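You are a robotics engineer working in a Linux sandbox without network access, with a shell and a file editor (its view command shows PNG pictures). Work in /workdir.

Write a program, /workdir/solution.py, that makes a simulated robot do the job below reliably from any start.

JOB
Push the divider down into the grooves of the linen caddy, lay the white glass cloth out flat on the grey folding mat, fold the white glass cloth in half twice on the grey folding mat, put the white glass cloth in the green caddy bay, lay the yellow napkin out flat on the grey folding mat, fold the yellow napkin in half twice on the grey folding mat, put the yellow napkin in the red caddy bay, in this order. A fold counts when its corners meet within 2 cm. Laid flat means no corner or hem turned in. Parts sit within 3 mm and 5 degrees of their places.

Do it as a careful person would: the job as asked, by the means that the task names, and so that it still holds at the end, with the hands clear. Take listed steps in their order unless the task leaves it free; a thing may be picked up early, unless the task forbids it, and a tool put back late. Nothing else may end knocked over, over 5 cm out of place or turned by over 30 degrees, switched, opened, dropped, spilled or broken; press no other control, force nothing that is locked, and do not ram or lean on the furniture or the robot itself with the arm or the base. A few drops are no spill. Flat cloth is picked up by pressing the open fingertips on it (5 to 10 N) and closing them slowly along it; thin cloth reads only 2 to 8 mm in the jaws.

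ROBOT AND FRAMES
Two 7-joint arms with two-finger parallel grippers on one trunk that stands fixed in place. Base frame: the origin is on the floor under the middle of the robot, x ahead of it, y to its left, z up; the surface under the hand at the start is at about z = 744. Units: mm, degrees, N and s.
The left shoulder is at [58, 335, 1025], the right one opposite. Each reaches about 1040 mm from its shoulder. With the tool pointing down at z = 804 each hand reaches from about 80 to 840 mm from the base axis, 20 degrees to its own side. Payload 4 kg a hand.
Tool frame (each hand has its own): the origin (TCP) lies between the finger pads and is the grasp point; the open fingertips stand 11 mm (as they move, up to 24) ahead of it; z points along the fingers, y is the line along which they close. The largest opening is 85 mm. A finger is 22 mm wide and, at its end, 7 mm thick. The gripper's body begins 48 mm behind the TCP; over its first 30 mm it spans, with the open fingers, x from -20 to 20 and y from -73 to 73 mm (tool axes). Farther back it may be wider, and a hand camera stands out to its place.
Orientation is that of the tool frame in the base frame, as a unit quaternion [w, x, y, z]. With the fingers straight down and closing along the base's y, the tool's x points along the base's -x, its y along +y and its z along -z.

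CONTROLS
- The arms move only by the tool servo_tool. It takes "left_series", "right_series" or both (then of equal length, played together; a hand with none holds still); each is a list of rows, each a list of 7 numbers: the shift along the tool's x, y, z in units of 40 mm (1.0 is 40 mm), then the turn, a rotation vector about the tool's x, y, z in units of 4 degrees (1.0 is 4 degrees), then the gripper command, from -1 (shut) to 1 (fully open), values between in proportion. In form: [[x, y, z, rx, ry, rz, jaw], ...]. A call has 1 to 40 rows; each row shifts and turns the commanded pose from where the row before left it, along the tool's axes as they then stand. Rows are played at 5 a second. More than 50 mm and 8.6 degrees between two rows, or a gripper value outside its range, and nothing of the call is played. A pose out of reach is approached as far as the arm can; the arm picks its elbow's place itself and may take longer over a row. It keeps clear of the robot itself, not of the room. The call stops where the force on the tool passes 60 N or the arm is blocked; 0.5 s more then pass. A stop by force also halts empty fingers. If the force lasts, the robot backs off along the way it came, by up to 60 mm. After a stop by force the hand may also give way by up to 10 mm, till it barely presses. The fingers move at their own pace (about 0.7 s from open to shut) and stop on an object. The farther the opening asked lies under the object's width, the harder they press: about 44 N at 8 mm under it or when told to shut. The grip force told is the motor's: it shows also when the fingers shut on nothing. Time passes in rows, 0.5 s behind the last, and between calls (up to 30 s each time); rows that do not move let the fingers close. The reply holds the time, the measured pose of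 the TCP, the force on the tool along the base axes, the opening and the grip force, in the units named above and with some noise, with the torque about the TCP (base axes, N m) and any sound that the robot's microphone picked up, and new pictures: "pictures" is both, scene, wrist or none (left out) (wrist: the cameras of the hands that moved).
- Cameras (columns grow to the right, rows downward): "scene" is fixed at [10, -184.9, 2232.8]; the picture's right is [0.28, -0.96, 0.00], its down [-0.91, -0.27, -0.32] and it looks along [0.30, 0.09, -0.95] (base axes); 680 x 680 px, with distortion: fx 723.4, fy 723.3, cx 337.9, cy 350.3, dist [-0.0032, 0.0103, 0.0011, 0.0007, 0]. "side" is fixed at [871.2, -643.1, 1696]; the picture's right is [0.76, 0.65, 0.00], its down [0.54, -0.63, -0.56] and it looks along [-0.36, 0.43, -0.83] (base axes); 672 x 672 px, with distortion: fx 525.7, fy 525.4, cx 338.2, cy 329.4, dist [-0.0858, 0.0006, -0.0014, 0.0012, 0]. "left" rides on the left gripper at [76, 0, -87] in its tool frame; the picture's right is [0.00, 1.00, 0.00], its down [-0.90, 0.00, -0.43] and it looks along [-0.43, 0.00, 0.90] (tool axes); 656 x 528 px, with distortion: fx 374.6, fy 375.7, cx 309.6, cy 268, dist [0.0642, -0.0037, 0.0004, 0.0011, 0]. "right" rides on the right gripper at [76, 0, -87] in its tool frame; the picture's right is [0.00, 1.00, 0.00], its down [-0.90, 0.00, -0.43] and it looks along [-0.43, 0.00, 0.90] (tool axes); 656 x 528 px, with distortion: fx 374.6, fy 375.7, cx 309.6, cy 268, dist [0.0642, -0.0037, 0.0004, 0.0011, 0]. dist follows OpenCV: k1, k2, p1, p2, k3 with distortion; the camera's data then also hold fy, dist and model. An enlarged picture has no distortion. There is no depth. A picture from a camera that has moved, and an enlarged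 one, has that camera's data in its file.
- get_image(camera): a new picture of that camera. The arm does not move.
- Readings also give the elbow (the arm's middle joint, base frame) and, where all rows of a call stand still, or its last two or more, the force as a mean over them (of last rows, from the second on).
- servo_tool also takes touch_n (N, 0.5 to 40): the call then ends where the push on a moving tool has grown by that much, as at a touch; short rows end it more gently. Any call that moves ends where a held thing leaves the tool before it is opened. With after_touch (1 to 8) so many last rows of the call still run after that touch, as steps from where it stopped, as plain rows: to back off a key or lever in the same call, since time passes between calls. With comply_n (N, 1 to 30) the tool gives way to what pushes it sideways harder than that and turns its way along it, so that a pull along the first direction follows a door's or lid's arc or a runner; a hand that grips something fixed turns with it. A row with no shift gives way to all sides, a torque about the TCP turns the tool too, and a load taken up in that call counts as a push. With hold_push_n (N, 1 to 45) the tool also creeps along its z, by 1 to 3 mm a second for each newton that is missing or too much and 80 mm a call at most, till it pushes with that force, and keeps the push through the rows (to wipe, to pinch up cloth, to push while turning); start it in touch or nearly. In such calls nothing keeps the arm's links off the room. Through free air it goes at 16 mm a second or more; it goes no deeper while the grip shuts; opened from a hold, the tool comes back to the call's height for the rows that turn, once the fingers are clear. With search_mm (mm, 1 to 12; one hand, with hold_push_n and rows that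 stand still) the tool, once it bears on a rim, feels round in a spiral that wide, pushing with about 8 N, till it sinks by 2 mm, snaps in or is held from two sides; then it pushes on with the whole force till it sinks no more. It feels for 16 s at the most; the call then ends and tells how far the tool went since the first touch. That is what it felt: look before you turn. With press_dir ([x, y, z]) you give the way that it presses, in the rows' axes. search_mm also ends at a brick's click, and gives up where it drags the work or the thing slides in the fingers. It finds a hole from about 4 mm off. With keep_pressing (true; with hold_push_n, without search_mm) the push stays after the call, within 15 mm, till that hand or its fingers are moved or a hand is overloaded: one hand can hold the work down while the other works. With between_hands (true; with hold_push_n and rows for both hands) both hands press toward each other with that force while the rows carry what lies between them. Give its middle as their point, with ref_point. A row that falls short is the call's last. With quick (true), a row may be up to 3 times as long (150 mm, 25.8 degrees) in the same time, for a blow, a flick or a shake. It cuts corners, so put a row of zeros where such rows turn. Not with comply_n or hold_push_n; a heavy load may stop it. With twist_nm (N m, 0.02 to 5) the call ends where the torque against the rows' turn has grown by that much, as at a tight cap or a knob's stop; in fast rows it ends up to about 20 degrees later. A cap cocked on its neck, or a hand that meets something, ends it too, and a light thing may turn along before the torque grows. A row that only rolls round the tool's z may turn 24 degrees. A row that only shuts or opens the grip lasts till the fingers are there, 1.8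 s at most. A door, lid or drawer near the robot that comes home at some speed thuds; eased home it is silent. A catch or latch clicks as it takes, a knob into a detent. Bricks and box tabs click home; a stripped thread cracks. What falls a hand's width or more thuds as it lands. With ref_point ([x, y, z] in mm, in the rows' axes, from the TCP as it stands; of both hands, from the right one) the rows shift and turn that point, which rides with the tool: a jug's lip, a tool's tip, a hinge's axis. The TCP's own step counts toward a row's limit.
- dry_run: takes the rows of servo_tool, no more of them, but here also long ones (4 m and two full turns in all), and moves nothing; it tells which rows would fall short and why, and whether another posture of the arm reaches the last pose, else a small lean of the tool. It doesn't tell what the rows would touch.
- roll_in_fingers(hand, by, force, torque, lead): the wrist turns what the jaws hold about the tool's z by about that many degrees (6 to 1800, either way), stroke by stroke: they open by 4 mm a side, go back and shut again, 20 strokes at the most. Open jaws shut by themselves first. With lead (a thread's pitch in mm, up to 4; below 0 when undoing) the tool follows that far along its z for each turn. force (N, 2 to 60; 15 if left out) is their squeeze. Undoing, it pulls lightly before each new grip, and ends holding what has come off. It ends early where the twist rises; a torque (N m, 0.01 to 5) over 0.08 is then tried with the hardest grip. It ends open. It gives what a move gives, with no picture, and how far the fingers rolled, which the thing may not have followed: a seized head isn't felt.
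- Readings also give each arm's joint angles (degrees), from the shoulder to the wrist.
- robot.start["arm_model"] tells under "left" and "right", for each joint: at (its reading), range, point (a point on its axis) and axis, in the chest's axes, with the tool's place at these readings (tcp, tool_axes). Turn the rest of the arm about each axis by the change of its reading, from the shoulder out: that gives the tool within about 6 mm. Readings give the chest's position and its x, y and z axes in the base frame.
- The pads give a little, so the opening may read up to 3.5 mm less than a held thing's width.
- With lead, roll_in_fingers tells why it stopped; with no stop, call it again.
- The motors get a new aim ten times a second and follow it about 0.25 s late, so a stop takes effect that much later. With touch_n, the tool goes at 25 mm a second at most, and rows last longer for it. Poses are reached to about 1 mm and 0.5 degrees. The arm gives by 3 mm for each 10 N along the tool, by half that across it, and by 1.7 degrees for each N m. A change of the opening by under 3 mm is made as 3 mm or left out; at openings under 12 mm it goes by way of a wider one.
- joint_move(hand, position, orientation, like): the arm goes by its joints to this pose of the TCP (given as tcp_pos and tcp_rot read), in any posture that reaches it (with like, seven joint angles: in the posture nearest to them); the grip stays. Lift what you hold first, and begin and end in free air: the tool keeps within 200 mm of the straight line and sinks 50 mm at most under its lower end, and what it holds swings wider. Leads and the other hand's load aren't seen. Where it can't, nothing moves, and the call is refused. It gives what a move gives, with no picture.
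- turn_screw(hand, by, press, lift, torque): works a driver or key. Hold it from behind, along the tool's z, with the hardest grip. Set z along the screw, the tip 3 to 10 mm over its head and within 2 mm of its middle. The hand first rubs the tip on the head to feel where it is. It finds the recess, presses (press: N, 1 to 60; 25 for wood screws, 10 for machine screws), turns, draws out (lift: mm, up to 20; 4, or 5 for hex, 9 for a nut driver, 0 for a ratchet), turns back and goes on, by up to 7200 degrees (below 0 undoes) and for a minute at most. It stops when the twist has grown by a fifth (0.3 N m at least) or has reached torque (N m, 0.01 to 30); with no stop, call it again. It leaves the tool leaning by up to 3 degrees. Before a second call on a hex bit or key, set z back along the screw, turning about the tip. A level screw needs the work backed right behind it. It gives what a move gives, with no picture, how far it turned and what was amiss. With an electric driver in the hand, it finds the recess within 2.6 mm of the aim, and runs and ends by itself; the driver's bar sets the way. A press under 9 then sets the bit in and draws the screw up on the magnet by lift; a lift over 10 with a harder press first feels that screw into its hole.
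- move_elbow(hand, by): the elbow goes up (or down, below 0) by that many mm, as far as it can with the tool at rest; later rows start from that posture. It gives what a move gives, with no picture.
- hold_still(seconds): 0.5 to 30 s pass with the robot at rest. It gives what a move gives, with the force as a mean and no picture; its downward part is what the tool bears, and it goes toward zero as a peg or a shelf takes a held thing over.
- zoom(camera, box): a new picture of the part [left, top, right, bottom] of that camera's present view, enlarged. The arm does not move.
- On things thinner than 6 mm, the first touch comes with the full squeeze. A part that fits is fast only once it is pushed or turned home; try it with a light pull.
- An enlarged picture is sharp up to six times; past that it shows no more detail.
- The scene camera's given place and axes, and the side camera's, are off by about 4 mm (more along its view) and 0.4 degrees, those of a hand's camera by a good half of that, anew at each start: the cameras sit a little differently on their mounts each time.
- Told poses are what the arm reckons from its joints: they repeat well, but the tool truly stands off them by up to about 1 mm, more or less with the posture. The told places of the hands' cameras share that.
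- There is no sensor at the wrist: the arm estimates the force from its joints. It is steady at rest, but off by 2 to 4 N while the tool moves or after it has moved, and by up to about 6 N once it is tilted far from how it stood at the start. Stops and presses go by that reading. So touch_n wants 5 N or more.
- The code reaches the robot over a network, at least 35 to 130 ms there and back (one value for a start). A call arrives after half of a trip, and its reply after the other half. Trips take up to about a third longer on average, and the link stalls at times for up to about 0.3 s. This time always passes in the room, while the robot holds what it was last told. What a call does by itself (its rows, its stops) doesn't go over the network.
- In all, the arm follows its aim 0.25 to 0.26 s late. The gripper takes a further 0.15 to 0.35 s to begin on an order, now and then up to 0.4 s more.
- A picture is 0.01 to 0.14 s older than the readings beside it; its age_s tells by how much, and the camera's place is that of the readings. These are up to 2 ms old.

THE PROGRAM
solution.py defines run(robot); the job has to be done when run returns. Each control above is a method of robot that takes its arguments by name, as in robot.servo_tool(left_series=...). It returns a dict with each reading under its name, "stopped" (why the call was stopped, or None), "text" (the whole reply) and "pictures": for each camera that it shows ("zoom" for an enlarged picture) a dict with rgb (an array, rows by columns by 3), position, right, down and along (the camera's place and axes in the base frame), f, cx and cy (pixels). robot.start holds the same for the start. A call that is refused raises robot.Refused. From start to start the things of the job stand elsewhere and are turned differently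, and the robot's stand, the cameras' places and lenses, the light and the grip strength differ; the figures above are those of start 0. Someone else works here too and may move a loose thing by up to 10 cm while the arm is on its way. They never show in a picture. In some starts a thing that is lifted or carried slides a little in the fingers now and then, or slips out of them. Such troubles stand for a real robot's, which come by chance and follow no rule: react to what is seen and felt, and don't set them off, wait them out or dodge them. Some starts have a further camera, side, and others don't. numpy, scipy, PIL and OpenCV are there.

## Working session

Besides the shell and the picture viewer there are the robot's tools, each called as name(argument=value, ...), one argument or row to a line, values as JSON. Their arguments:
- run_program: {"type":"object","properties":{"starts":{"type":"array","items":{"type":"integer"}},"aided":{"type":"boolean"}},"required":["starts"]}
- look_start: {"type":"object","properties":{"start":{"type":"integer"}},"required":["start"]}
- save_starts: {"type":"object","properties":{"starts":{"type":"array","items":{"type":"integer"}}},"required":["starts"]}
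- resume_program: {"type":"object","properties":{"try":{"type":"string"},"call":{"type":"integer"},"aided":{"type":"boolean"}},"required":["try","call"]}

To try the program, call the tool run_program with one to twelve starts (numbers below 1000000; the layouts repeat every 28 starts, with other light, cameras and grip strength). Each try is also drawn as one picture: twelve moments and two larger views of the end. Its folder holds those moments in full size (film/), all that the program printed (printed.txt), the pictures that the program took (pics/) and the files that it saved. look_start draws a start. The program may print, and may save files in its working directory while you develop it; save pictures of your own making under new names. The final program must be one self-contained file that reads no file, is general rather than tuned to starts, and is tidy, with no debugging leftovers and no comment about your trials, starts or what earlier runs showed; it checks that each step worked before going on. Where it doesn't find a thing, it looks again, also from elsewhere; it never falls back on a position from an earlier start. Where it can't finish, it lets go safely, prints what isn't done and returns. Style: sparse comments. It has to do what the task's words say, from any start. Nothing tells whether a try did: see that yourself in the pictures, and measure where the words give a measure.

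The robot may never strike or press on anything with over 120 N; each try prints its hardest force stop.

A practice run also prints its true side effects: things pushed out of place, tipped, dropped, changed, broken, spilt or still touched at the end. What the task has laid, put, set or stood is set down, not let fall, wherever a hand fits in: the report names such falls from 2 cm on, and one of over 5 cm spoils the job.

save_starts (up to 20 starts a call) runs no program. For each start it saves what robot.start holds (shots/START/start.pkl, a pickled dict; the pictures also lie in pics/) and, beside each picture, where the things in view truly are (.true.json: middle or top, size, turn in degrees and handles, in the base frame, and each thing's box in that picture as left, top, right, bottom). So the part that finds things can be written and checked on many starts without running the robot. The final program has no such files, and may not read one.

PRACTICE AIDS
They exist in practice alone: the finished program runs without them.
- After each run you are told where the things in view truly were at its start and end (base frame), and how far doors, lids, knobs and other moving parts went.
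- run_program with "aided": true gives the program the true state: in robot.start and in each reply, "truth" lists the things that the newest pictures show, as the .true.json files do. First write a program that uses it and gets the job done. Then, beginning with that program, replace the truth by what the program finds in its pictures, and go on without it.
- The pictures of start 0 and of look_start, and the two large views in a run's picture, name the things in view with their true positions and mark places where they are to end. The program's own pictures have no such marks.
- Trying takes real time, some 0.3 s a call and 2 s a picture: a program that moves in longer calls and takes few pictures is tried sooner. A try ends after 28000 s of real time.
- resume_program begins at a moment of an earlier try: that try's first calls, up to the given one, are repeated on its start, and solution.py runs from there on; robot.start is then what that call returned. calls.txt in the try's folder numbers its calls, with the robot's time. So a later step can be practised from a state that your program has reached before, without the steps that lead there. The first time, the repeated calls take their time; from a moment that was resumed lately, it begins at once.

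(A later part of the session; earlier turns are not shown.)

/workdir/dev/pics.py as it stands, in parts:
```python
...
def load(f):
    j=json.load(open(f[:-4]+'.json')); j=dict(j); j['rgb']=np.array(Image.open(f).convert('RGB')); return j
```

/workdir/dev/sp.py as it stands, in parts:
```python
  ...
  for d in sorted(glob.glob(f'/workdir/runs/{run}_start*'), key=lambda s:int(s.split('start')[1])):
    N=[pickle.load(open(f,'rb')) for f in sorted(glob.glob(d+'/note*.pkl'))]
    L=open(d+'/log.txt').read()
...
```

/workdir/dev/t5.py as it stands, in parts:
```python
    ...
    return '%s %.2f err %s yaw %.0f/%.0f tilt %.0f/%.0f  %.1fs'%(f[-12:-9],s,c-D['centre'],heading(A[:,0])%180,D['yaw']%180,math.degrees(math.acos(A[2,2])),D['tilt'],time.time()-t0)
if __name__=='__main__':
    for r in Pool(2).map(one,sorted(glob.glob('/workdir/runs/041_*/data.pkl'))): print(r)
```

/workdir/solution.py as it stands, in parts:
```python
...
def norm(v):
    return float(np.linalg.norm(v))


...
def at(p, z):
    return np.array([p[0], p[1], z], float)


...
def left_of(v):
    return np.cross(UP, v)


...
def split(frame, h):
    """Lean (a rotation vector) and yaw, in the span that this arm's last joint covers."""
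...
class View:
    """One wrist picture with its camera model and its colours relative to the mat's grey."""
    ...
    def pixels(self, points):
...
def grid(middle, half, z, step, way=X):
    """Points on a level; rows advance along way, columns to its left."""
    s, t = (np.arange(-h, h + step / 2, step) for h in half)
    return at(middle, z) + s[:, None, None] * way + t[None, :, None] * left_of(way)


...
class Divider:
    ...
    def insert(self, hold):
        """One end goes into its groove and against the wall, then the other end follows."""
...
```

View /workdir/pics/m.png

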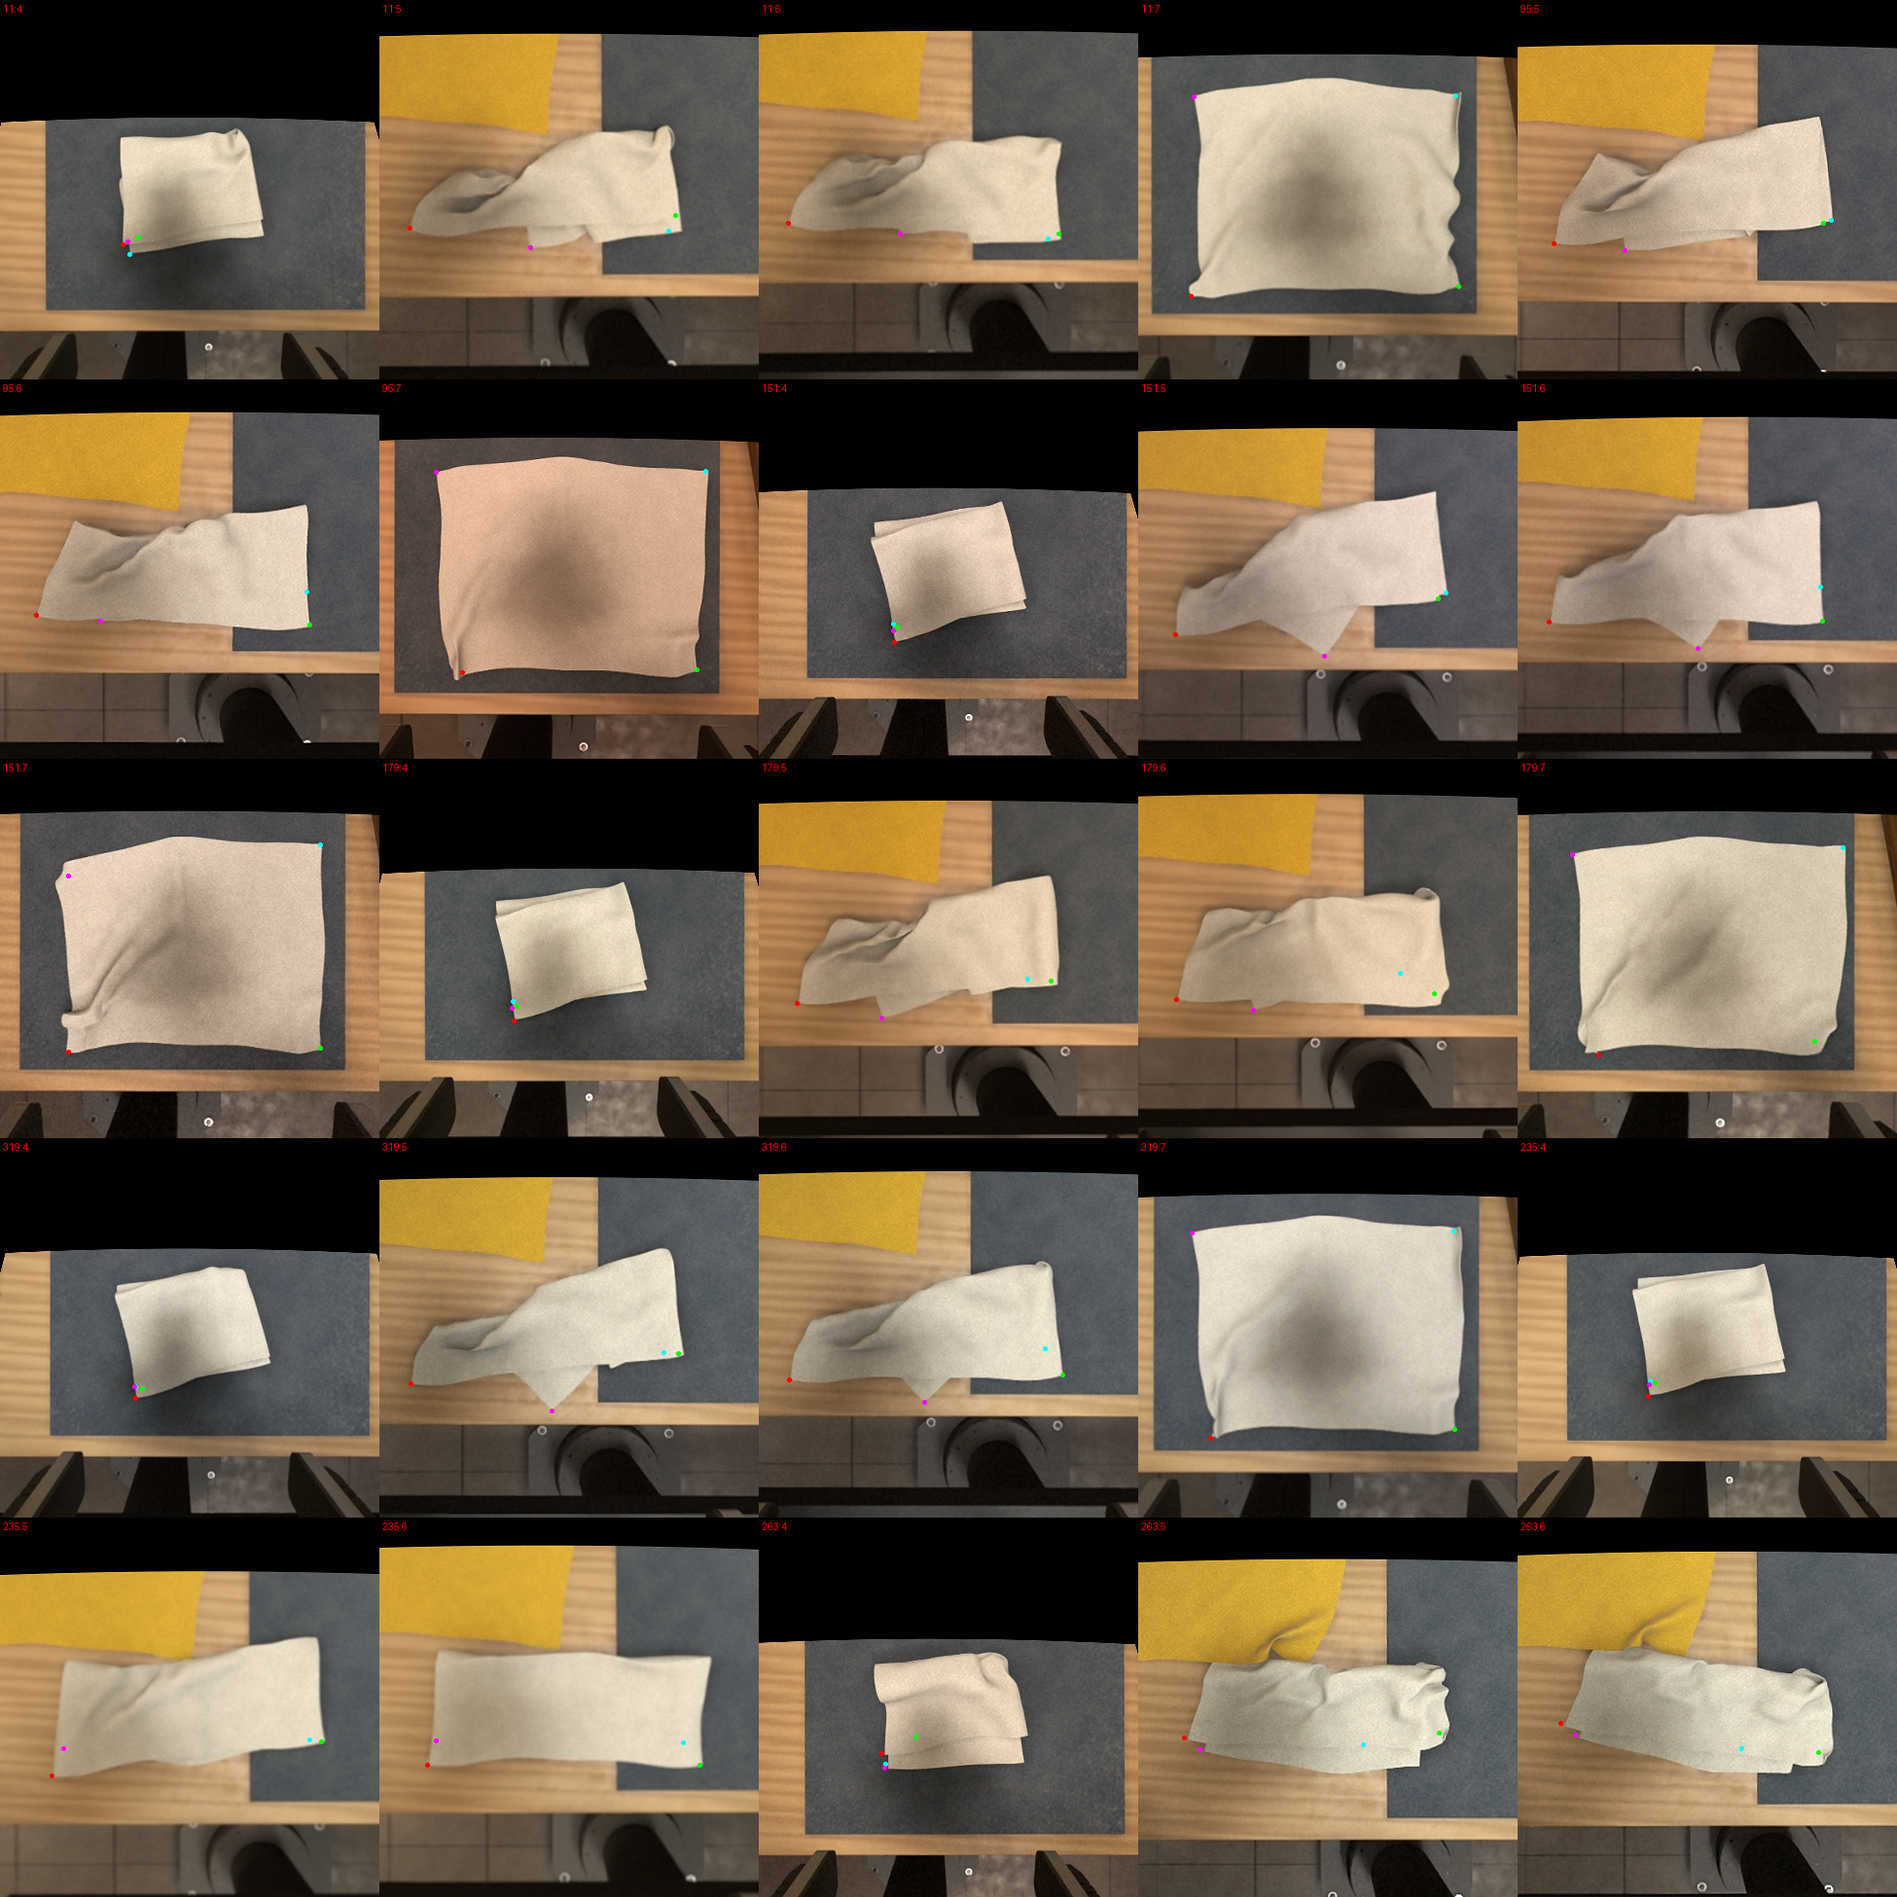

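```bash
cd /workdir && python3 dev/np.py 4 480 230 056:11:8 056:95:8 056:151:8 056:179:8 056:319:8 056:207:7,8 056:123:7 056:291:7 054:2:1,2 054:13:1; for s in 11 95 123 151 179 207 291 319; do echo -n "$s: "; sed -n '/REDO/,$p' runs/056_start$s/log.txt | grep -E "shut|pinch|hang" | head -6 | sed 's/^\[[0-9]*\]//' | tr -d '\n,' ; echo; done
```

```text
11:    shut [(2.7 9.4) (7.6 14.1)]   pinch [(2.4 26.5) (6.8 13.3)]   hang [(2.4 26.8) (6.8 12.3)] [[-12 144 269] [-2 -142 272] [59 -166 80] [15 159 74]]   shut [(2.7 7.6) (8.9 25.9)]   pinch [(2.4 26.7) (8.4 25.7)]   hang [(2.4 27.1) (2.7 10.6)] [[-44 185 71] [-41 -159 70] [8 -133 274] [8 138 267]]
95:    shut [(2.9 6.2) (2.9 10.1)]   pinch [(2.4 35.5) (2.4 35.8)]   hang [(2.4 35.7) (2.4 35.9)] [[-14 137 266] [-10 -139 268] [63 -161 72] [20 163 76]]   shut [(3.1 4.9) (3.6 5.0)]   pinch [(2.4 35.6) (2.4 35.9)]   hang [(2.4 35.8) (2.4 35.8)] [[-3 175 73] [-23 -158 71] [10 -144 272] [12 141 269]]
123:    shut [(2.8 5.8) (2.8 11.7)]   pinch [(2.4 27.1) (2.4 26.3)]   hang [(2.4 26.6) (2.4 26.8)] [[-10 138 263] [-8 -143 268] [39 -159 75] [21 163 77]]   shut [(2.8 11.8) (2.4 11.8)]   pinch [(2.4 27.3) (2.4 27.0)]   hang [(2.4 26.7) (2.4 27.0)]
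151:    shut [(7.7 11.6) (4.4 3.3)]   pinch [(2.7 22.1) (2.4 21.9)]   hang [(2.7 22.1) (2.4 21.7)] [[-14 142 273] [-12 -135 269] [30 -176 81] [13 170 104]]   shut [(2.4 21.8) (2.7 9.7)]   pinch [(2.4 21.6) (2.4 21.9)]   hang [(2.4 22.0) (2.4 21.8)] [[-51 184 70] [-26 -156 73] [13 -142 274] [-6 118 270]]
179:    shut [(2.5 14.4) (2.8 9.3)]   pinch [(2.5 39.7) (2.5 39.1)]   hang [(2.5 39.9) (2.5 39.1)] [[-13 133 269] [-4 -137 269] [40 -167 76] [13 159 76]]   shut [(2.8 10.4) (3.1 39.6)]   pinch [(2.5 40.1) (3.1 39.9)]   hang [(2.5 39.6) (2.5 40.1)] [[-54 191 76] [-7 -137 57] [18 -132 274] [11 142 271]]
207:    shut [(2.4 26.6) (6.0 11.7)]   pinch [(2.4 26.1) (2.4 27.0)]   hang [(2.4 26.8) (2.4 27.1)] [[-3 142 252] [-3 -136 269] [46 -161 76] [24 156 58]]   shut [(4.3 3.2) (1.9 26.8)]   pinch [(2.4 26.9) (1.9 26.7)]   hang [(2.4 26.4) (1.9 26.5)] [[-16 186 72] [-16 -151 77] [19 -131 276] [9 140 270]]
291:    shut [(5.7 3.7) (2.7 9.8)]   pinch [(2.3 24.7) (2.3 25.2)]   hang [(2.3 25.1) (2.3 24.9)] [[-12 134 266] [-8 -139 268] [33 -172 74] [25 164 76]]   shut [(4.0 5.2) (2.3 24.4)]   pinch [(2.3 24.6) (2.3 24.9)]   hang [(2.3 25.0) (2.3 24.7)]
319:    shut [(2.9 8.6) (3.2 3.7)]   pinch [(2.5 27.7) (2.5 28.0)]   hang [(2.5 28.5) (2.5 27.9)] [[-16 128 267] [-12 -141 270] [57 -148 79] [18 170 75]]   shut [(2.9 12.1) (2.5 6.4)]   pinch [(2.5 27.6) (1.4 28.2)]   hang [(2.5 28.0) (1.4 27.7)] [[-33 186 72] [-30 -160 59] [18 -138 280] [11 140 268]]
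```

View /workdir/pics/m.png

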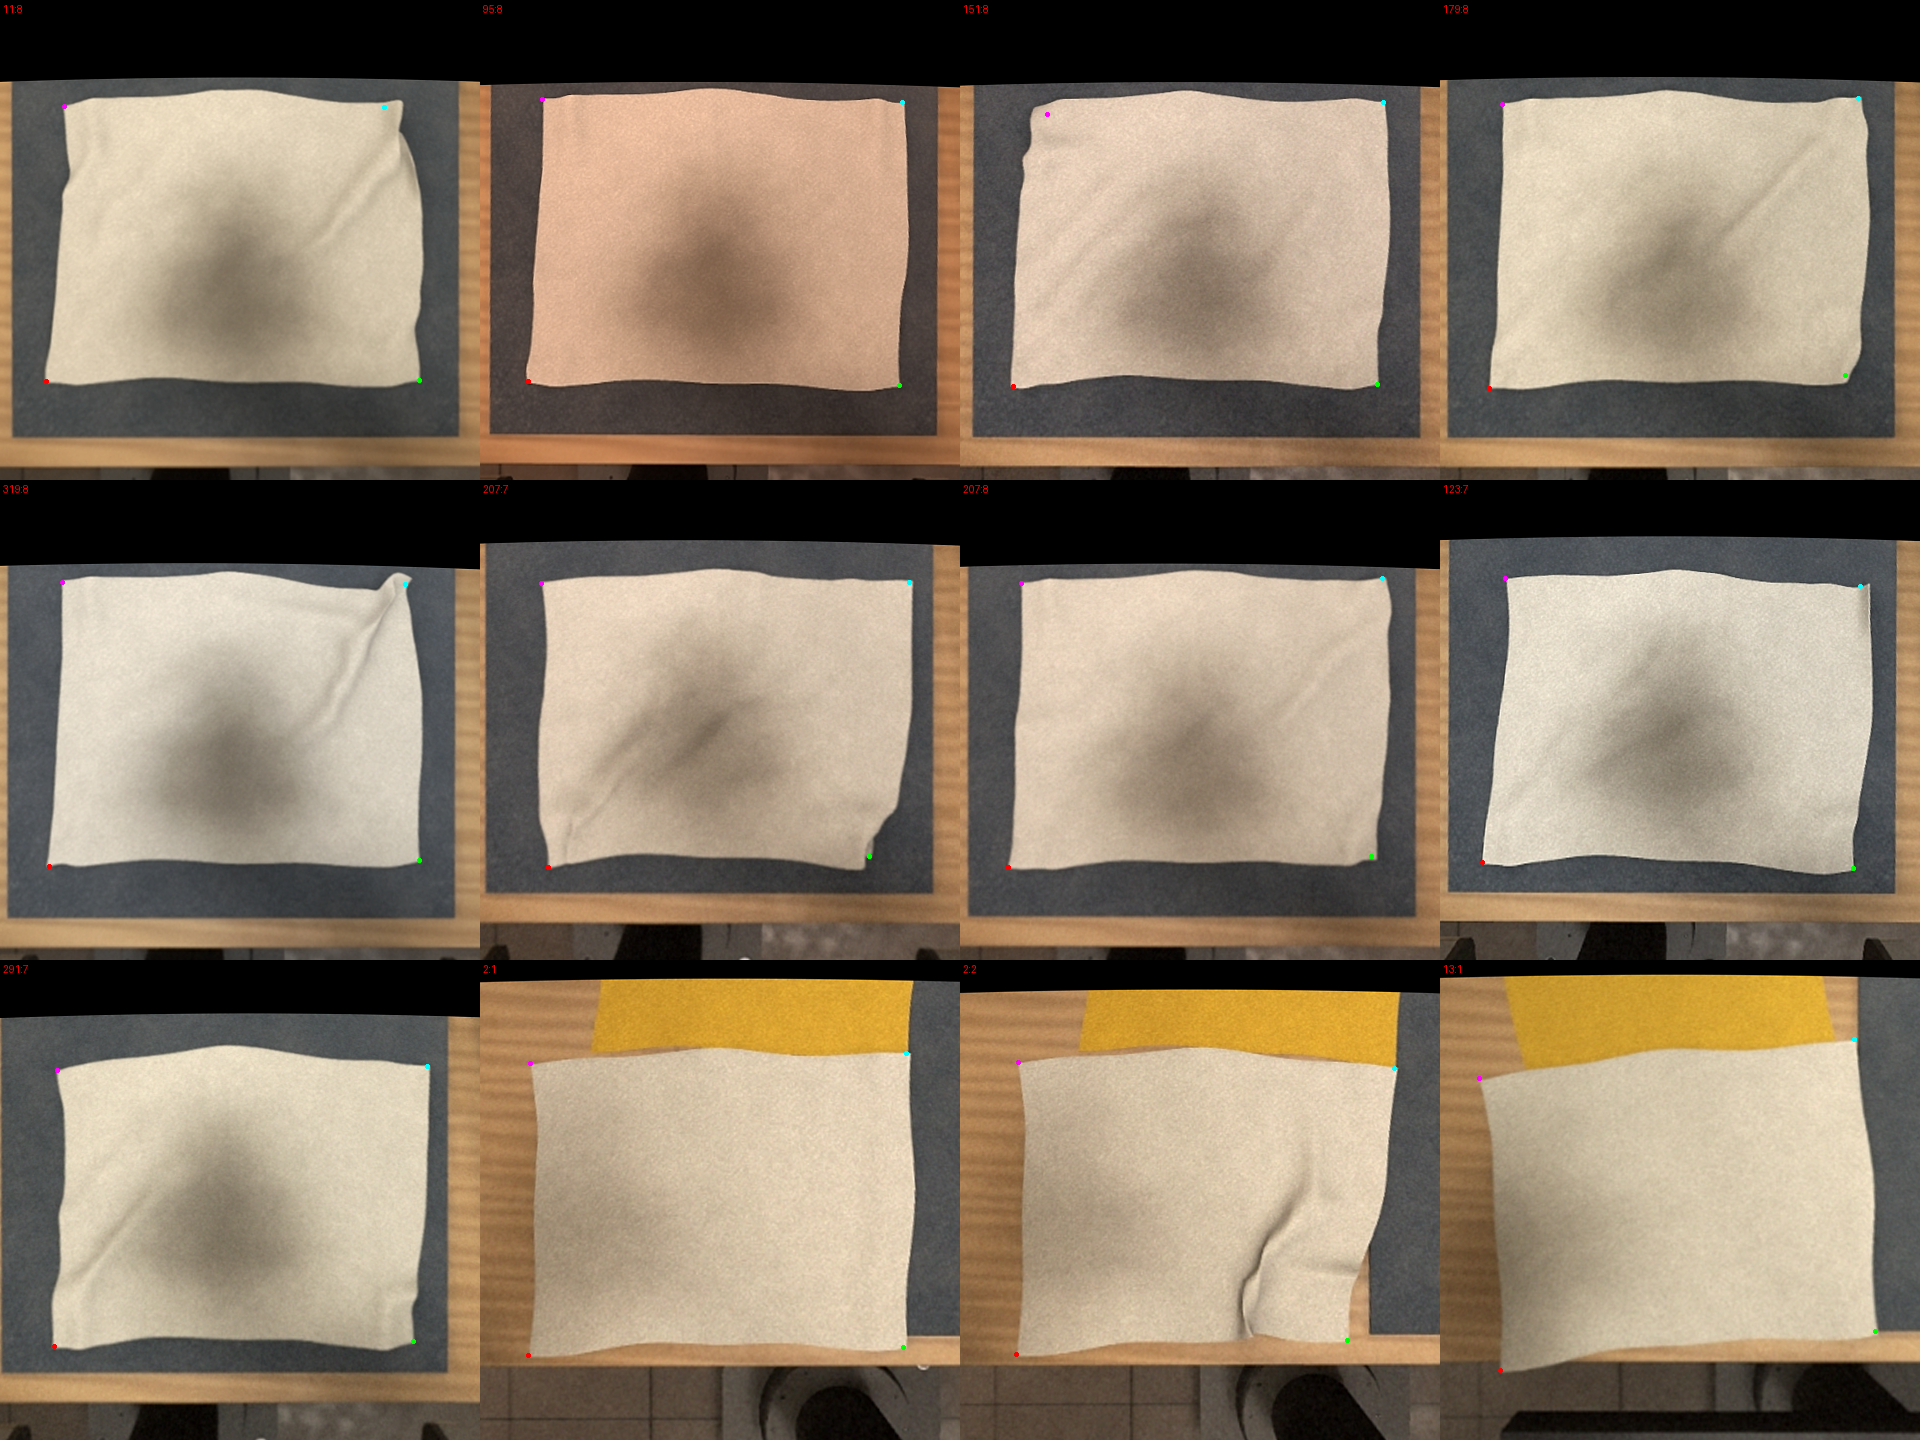

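```bash
cd /workdir
cat > dev/jd.py <<'E'
# collects packet views (first 'see' after 'draped') with truth
import sys,glob,pickle; sys.path.insert(0,'/workdir')
from solution import *
def packets(runs):
    out=[]
    for r in runs:
        for d in sorted(glob.glob(f'/workdir/runs/{r}_start*')):
            N=[pickle.load(open(f,'rb')) for f in sorted(glob.glob(d+'/note*.pkl'))]
            for i,n in enumerate(N):
                if n['tag']=='draped' and i+1<len(N) and 'view' in N[i+1]:
                    m=N[i+1]; m['name']=d.split('/')[-1].replace('_start',':')+':%d'%i; out.append(m)
    return out
if __name__=='__main__':
    P=packets(['047','049','050','051','052','053','054','055','056']); pickle.dump(P,open('/tmp/packets.pkl','wb')); print(len(P), sum(p['colour']=='yellow' for p in P))
E
python3 dev/jd.py; cat > /tmp/v.py <<'E'
import sys,glob,pickle; sys.path.insert(0,'/workdir')
from solution import *
from PIL import Image, ImageDraw
P=pickle.load(open('/tmp/packets.pkl','rb'))
sp=lambda n:max(norm(p-q) for p in n['C'] for q in n['C'])
P=sorted([p for p in P if p['name'][:3]>='051'],key=sp); size=240; half=125; cols=8; tiles=[]
for n in P:
    v=View(n['view']['picture'],n['view']['mount'],n['view']['grey']); c=at(n['points'].mean(0),750); way=n['way']
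    st=2*half/size; G=grid(c,(half,half),750,st,left_of(way))[::-1,::-1]
    px=v.pixels(G).astype(np.float32); im=cv2.remap(np.asarray(n['view']['picture']['rgb']),px[...,0],px[...,1],cv2.INTER_CUBIC).astype(float)
    im=np.clip(im*235/np.percentile(im,99.5),0,255).astype(np.uint8)
    I_=Image.fromarray(im[:size,:size]); d=ImageDraw.Draw(I_)
    for k,p in enumerate(n['C']):
        x,y=(half+(p-c)@way)/st,(half-(p-c)@left_of(way))/st; d.ellipse([x-2,y-2,x+2,y+2],fill=['red','lime','cyan','magenta'][k])
    d.text((3,3),f"{n['name']} {sp(n):.0f}",fill='red'); tiles.append(I_)
M=Image.new('RGB',(cols*size,-(-len(tiles)//cols)*size))
for k,t in enumerate(tiles): M.paste(t,(k%cols*size,k//cols*size))
M.save('/workdir/pics/m.png'); print(len(P))
E
python3 /tmp/v.py
```

```text
100 14
64
```

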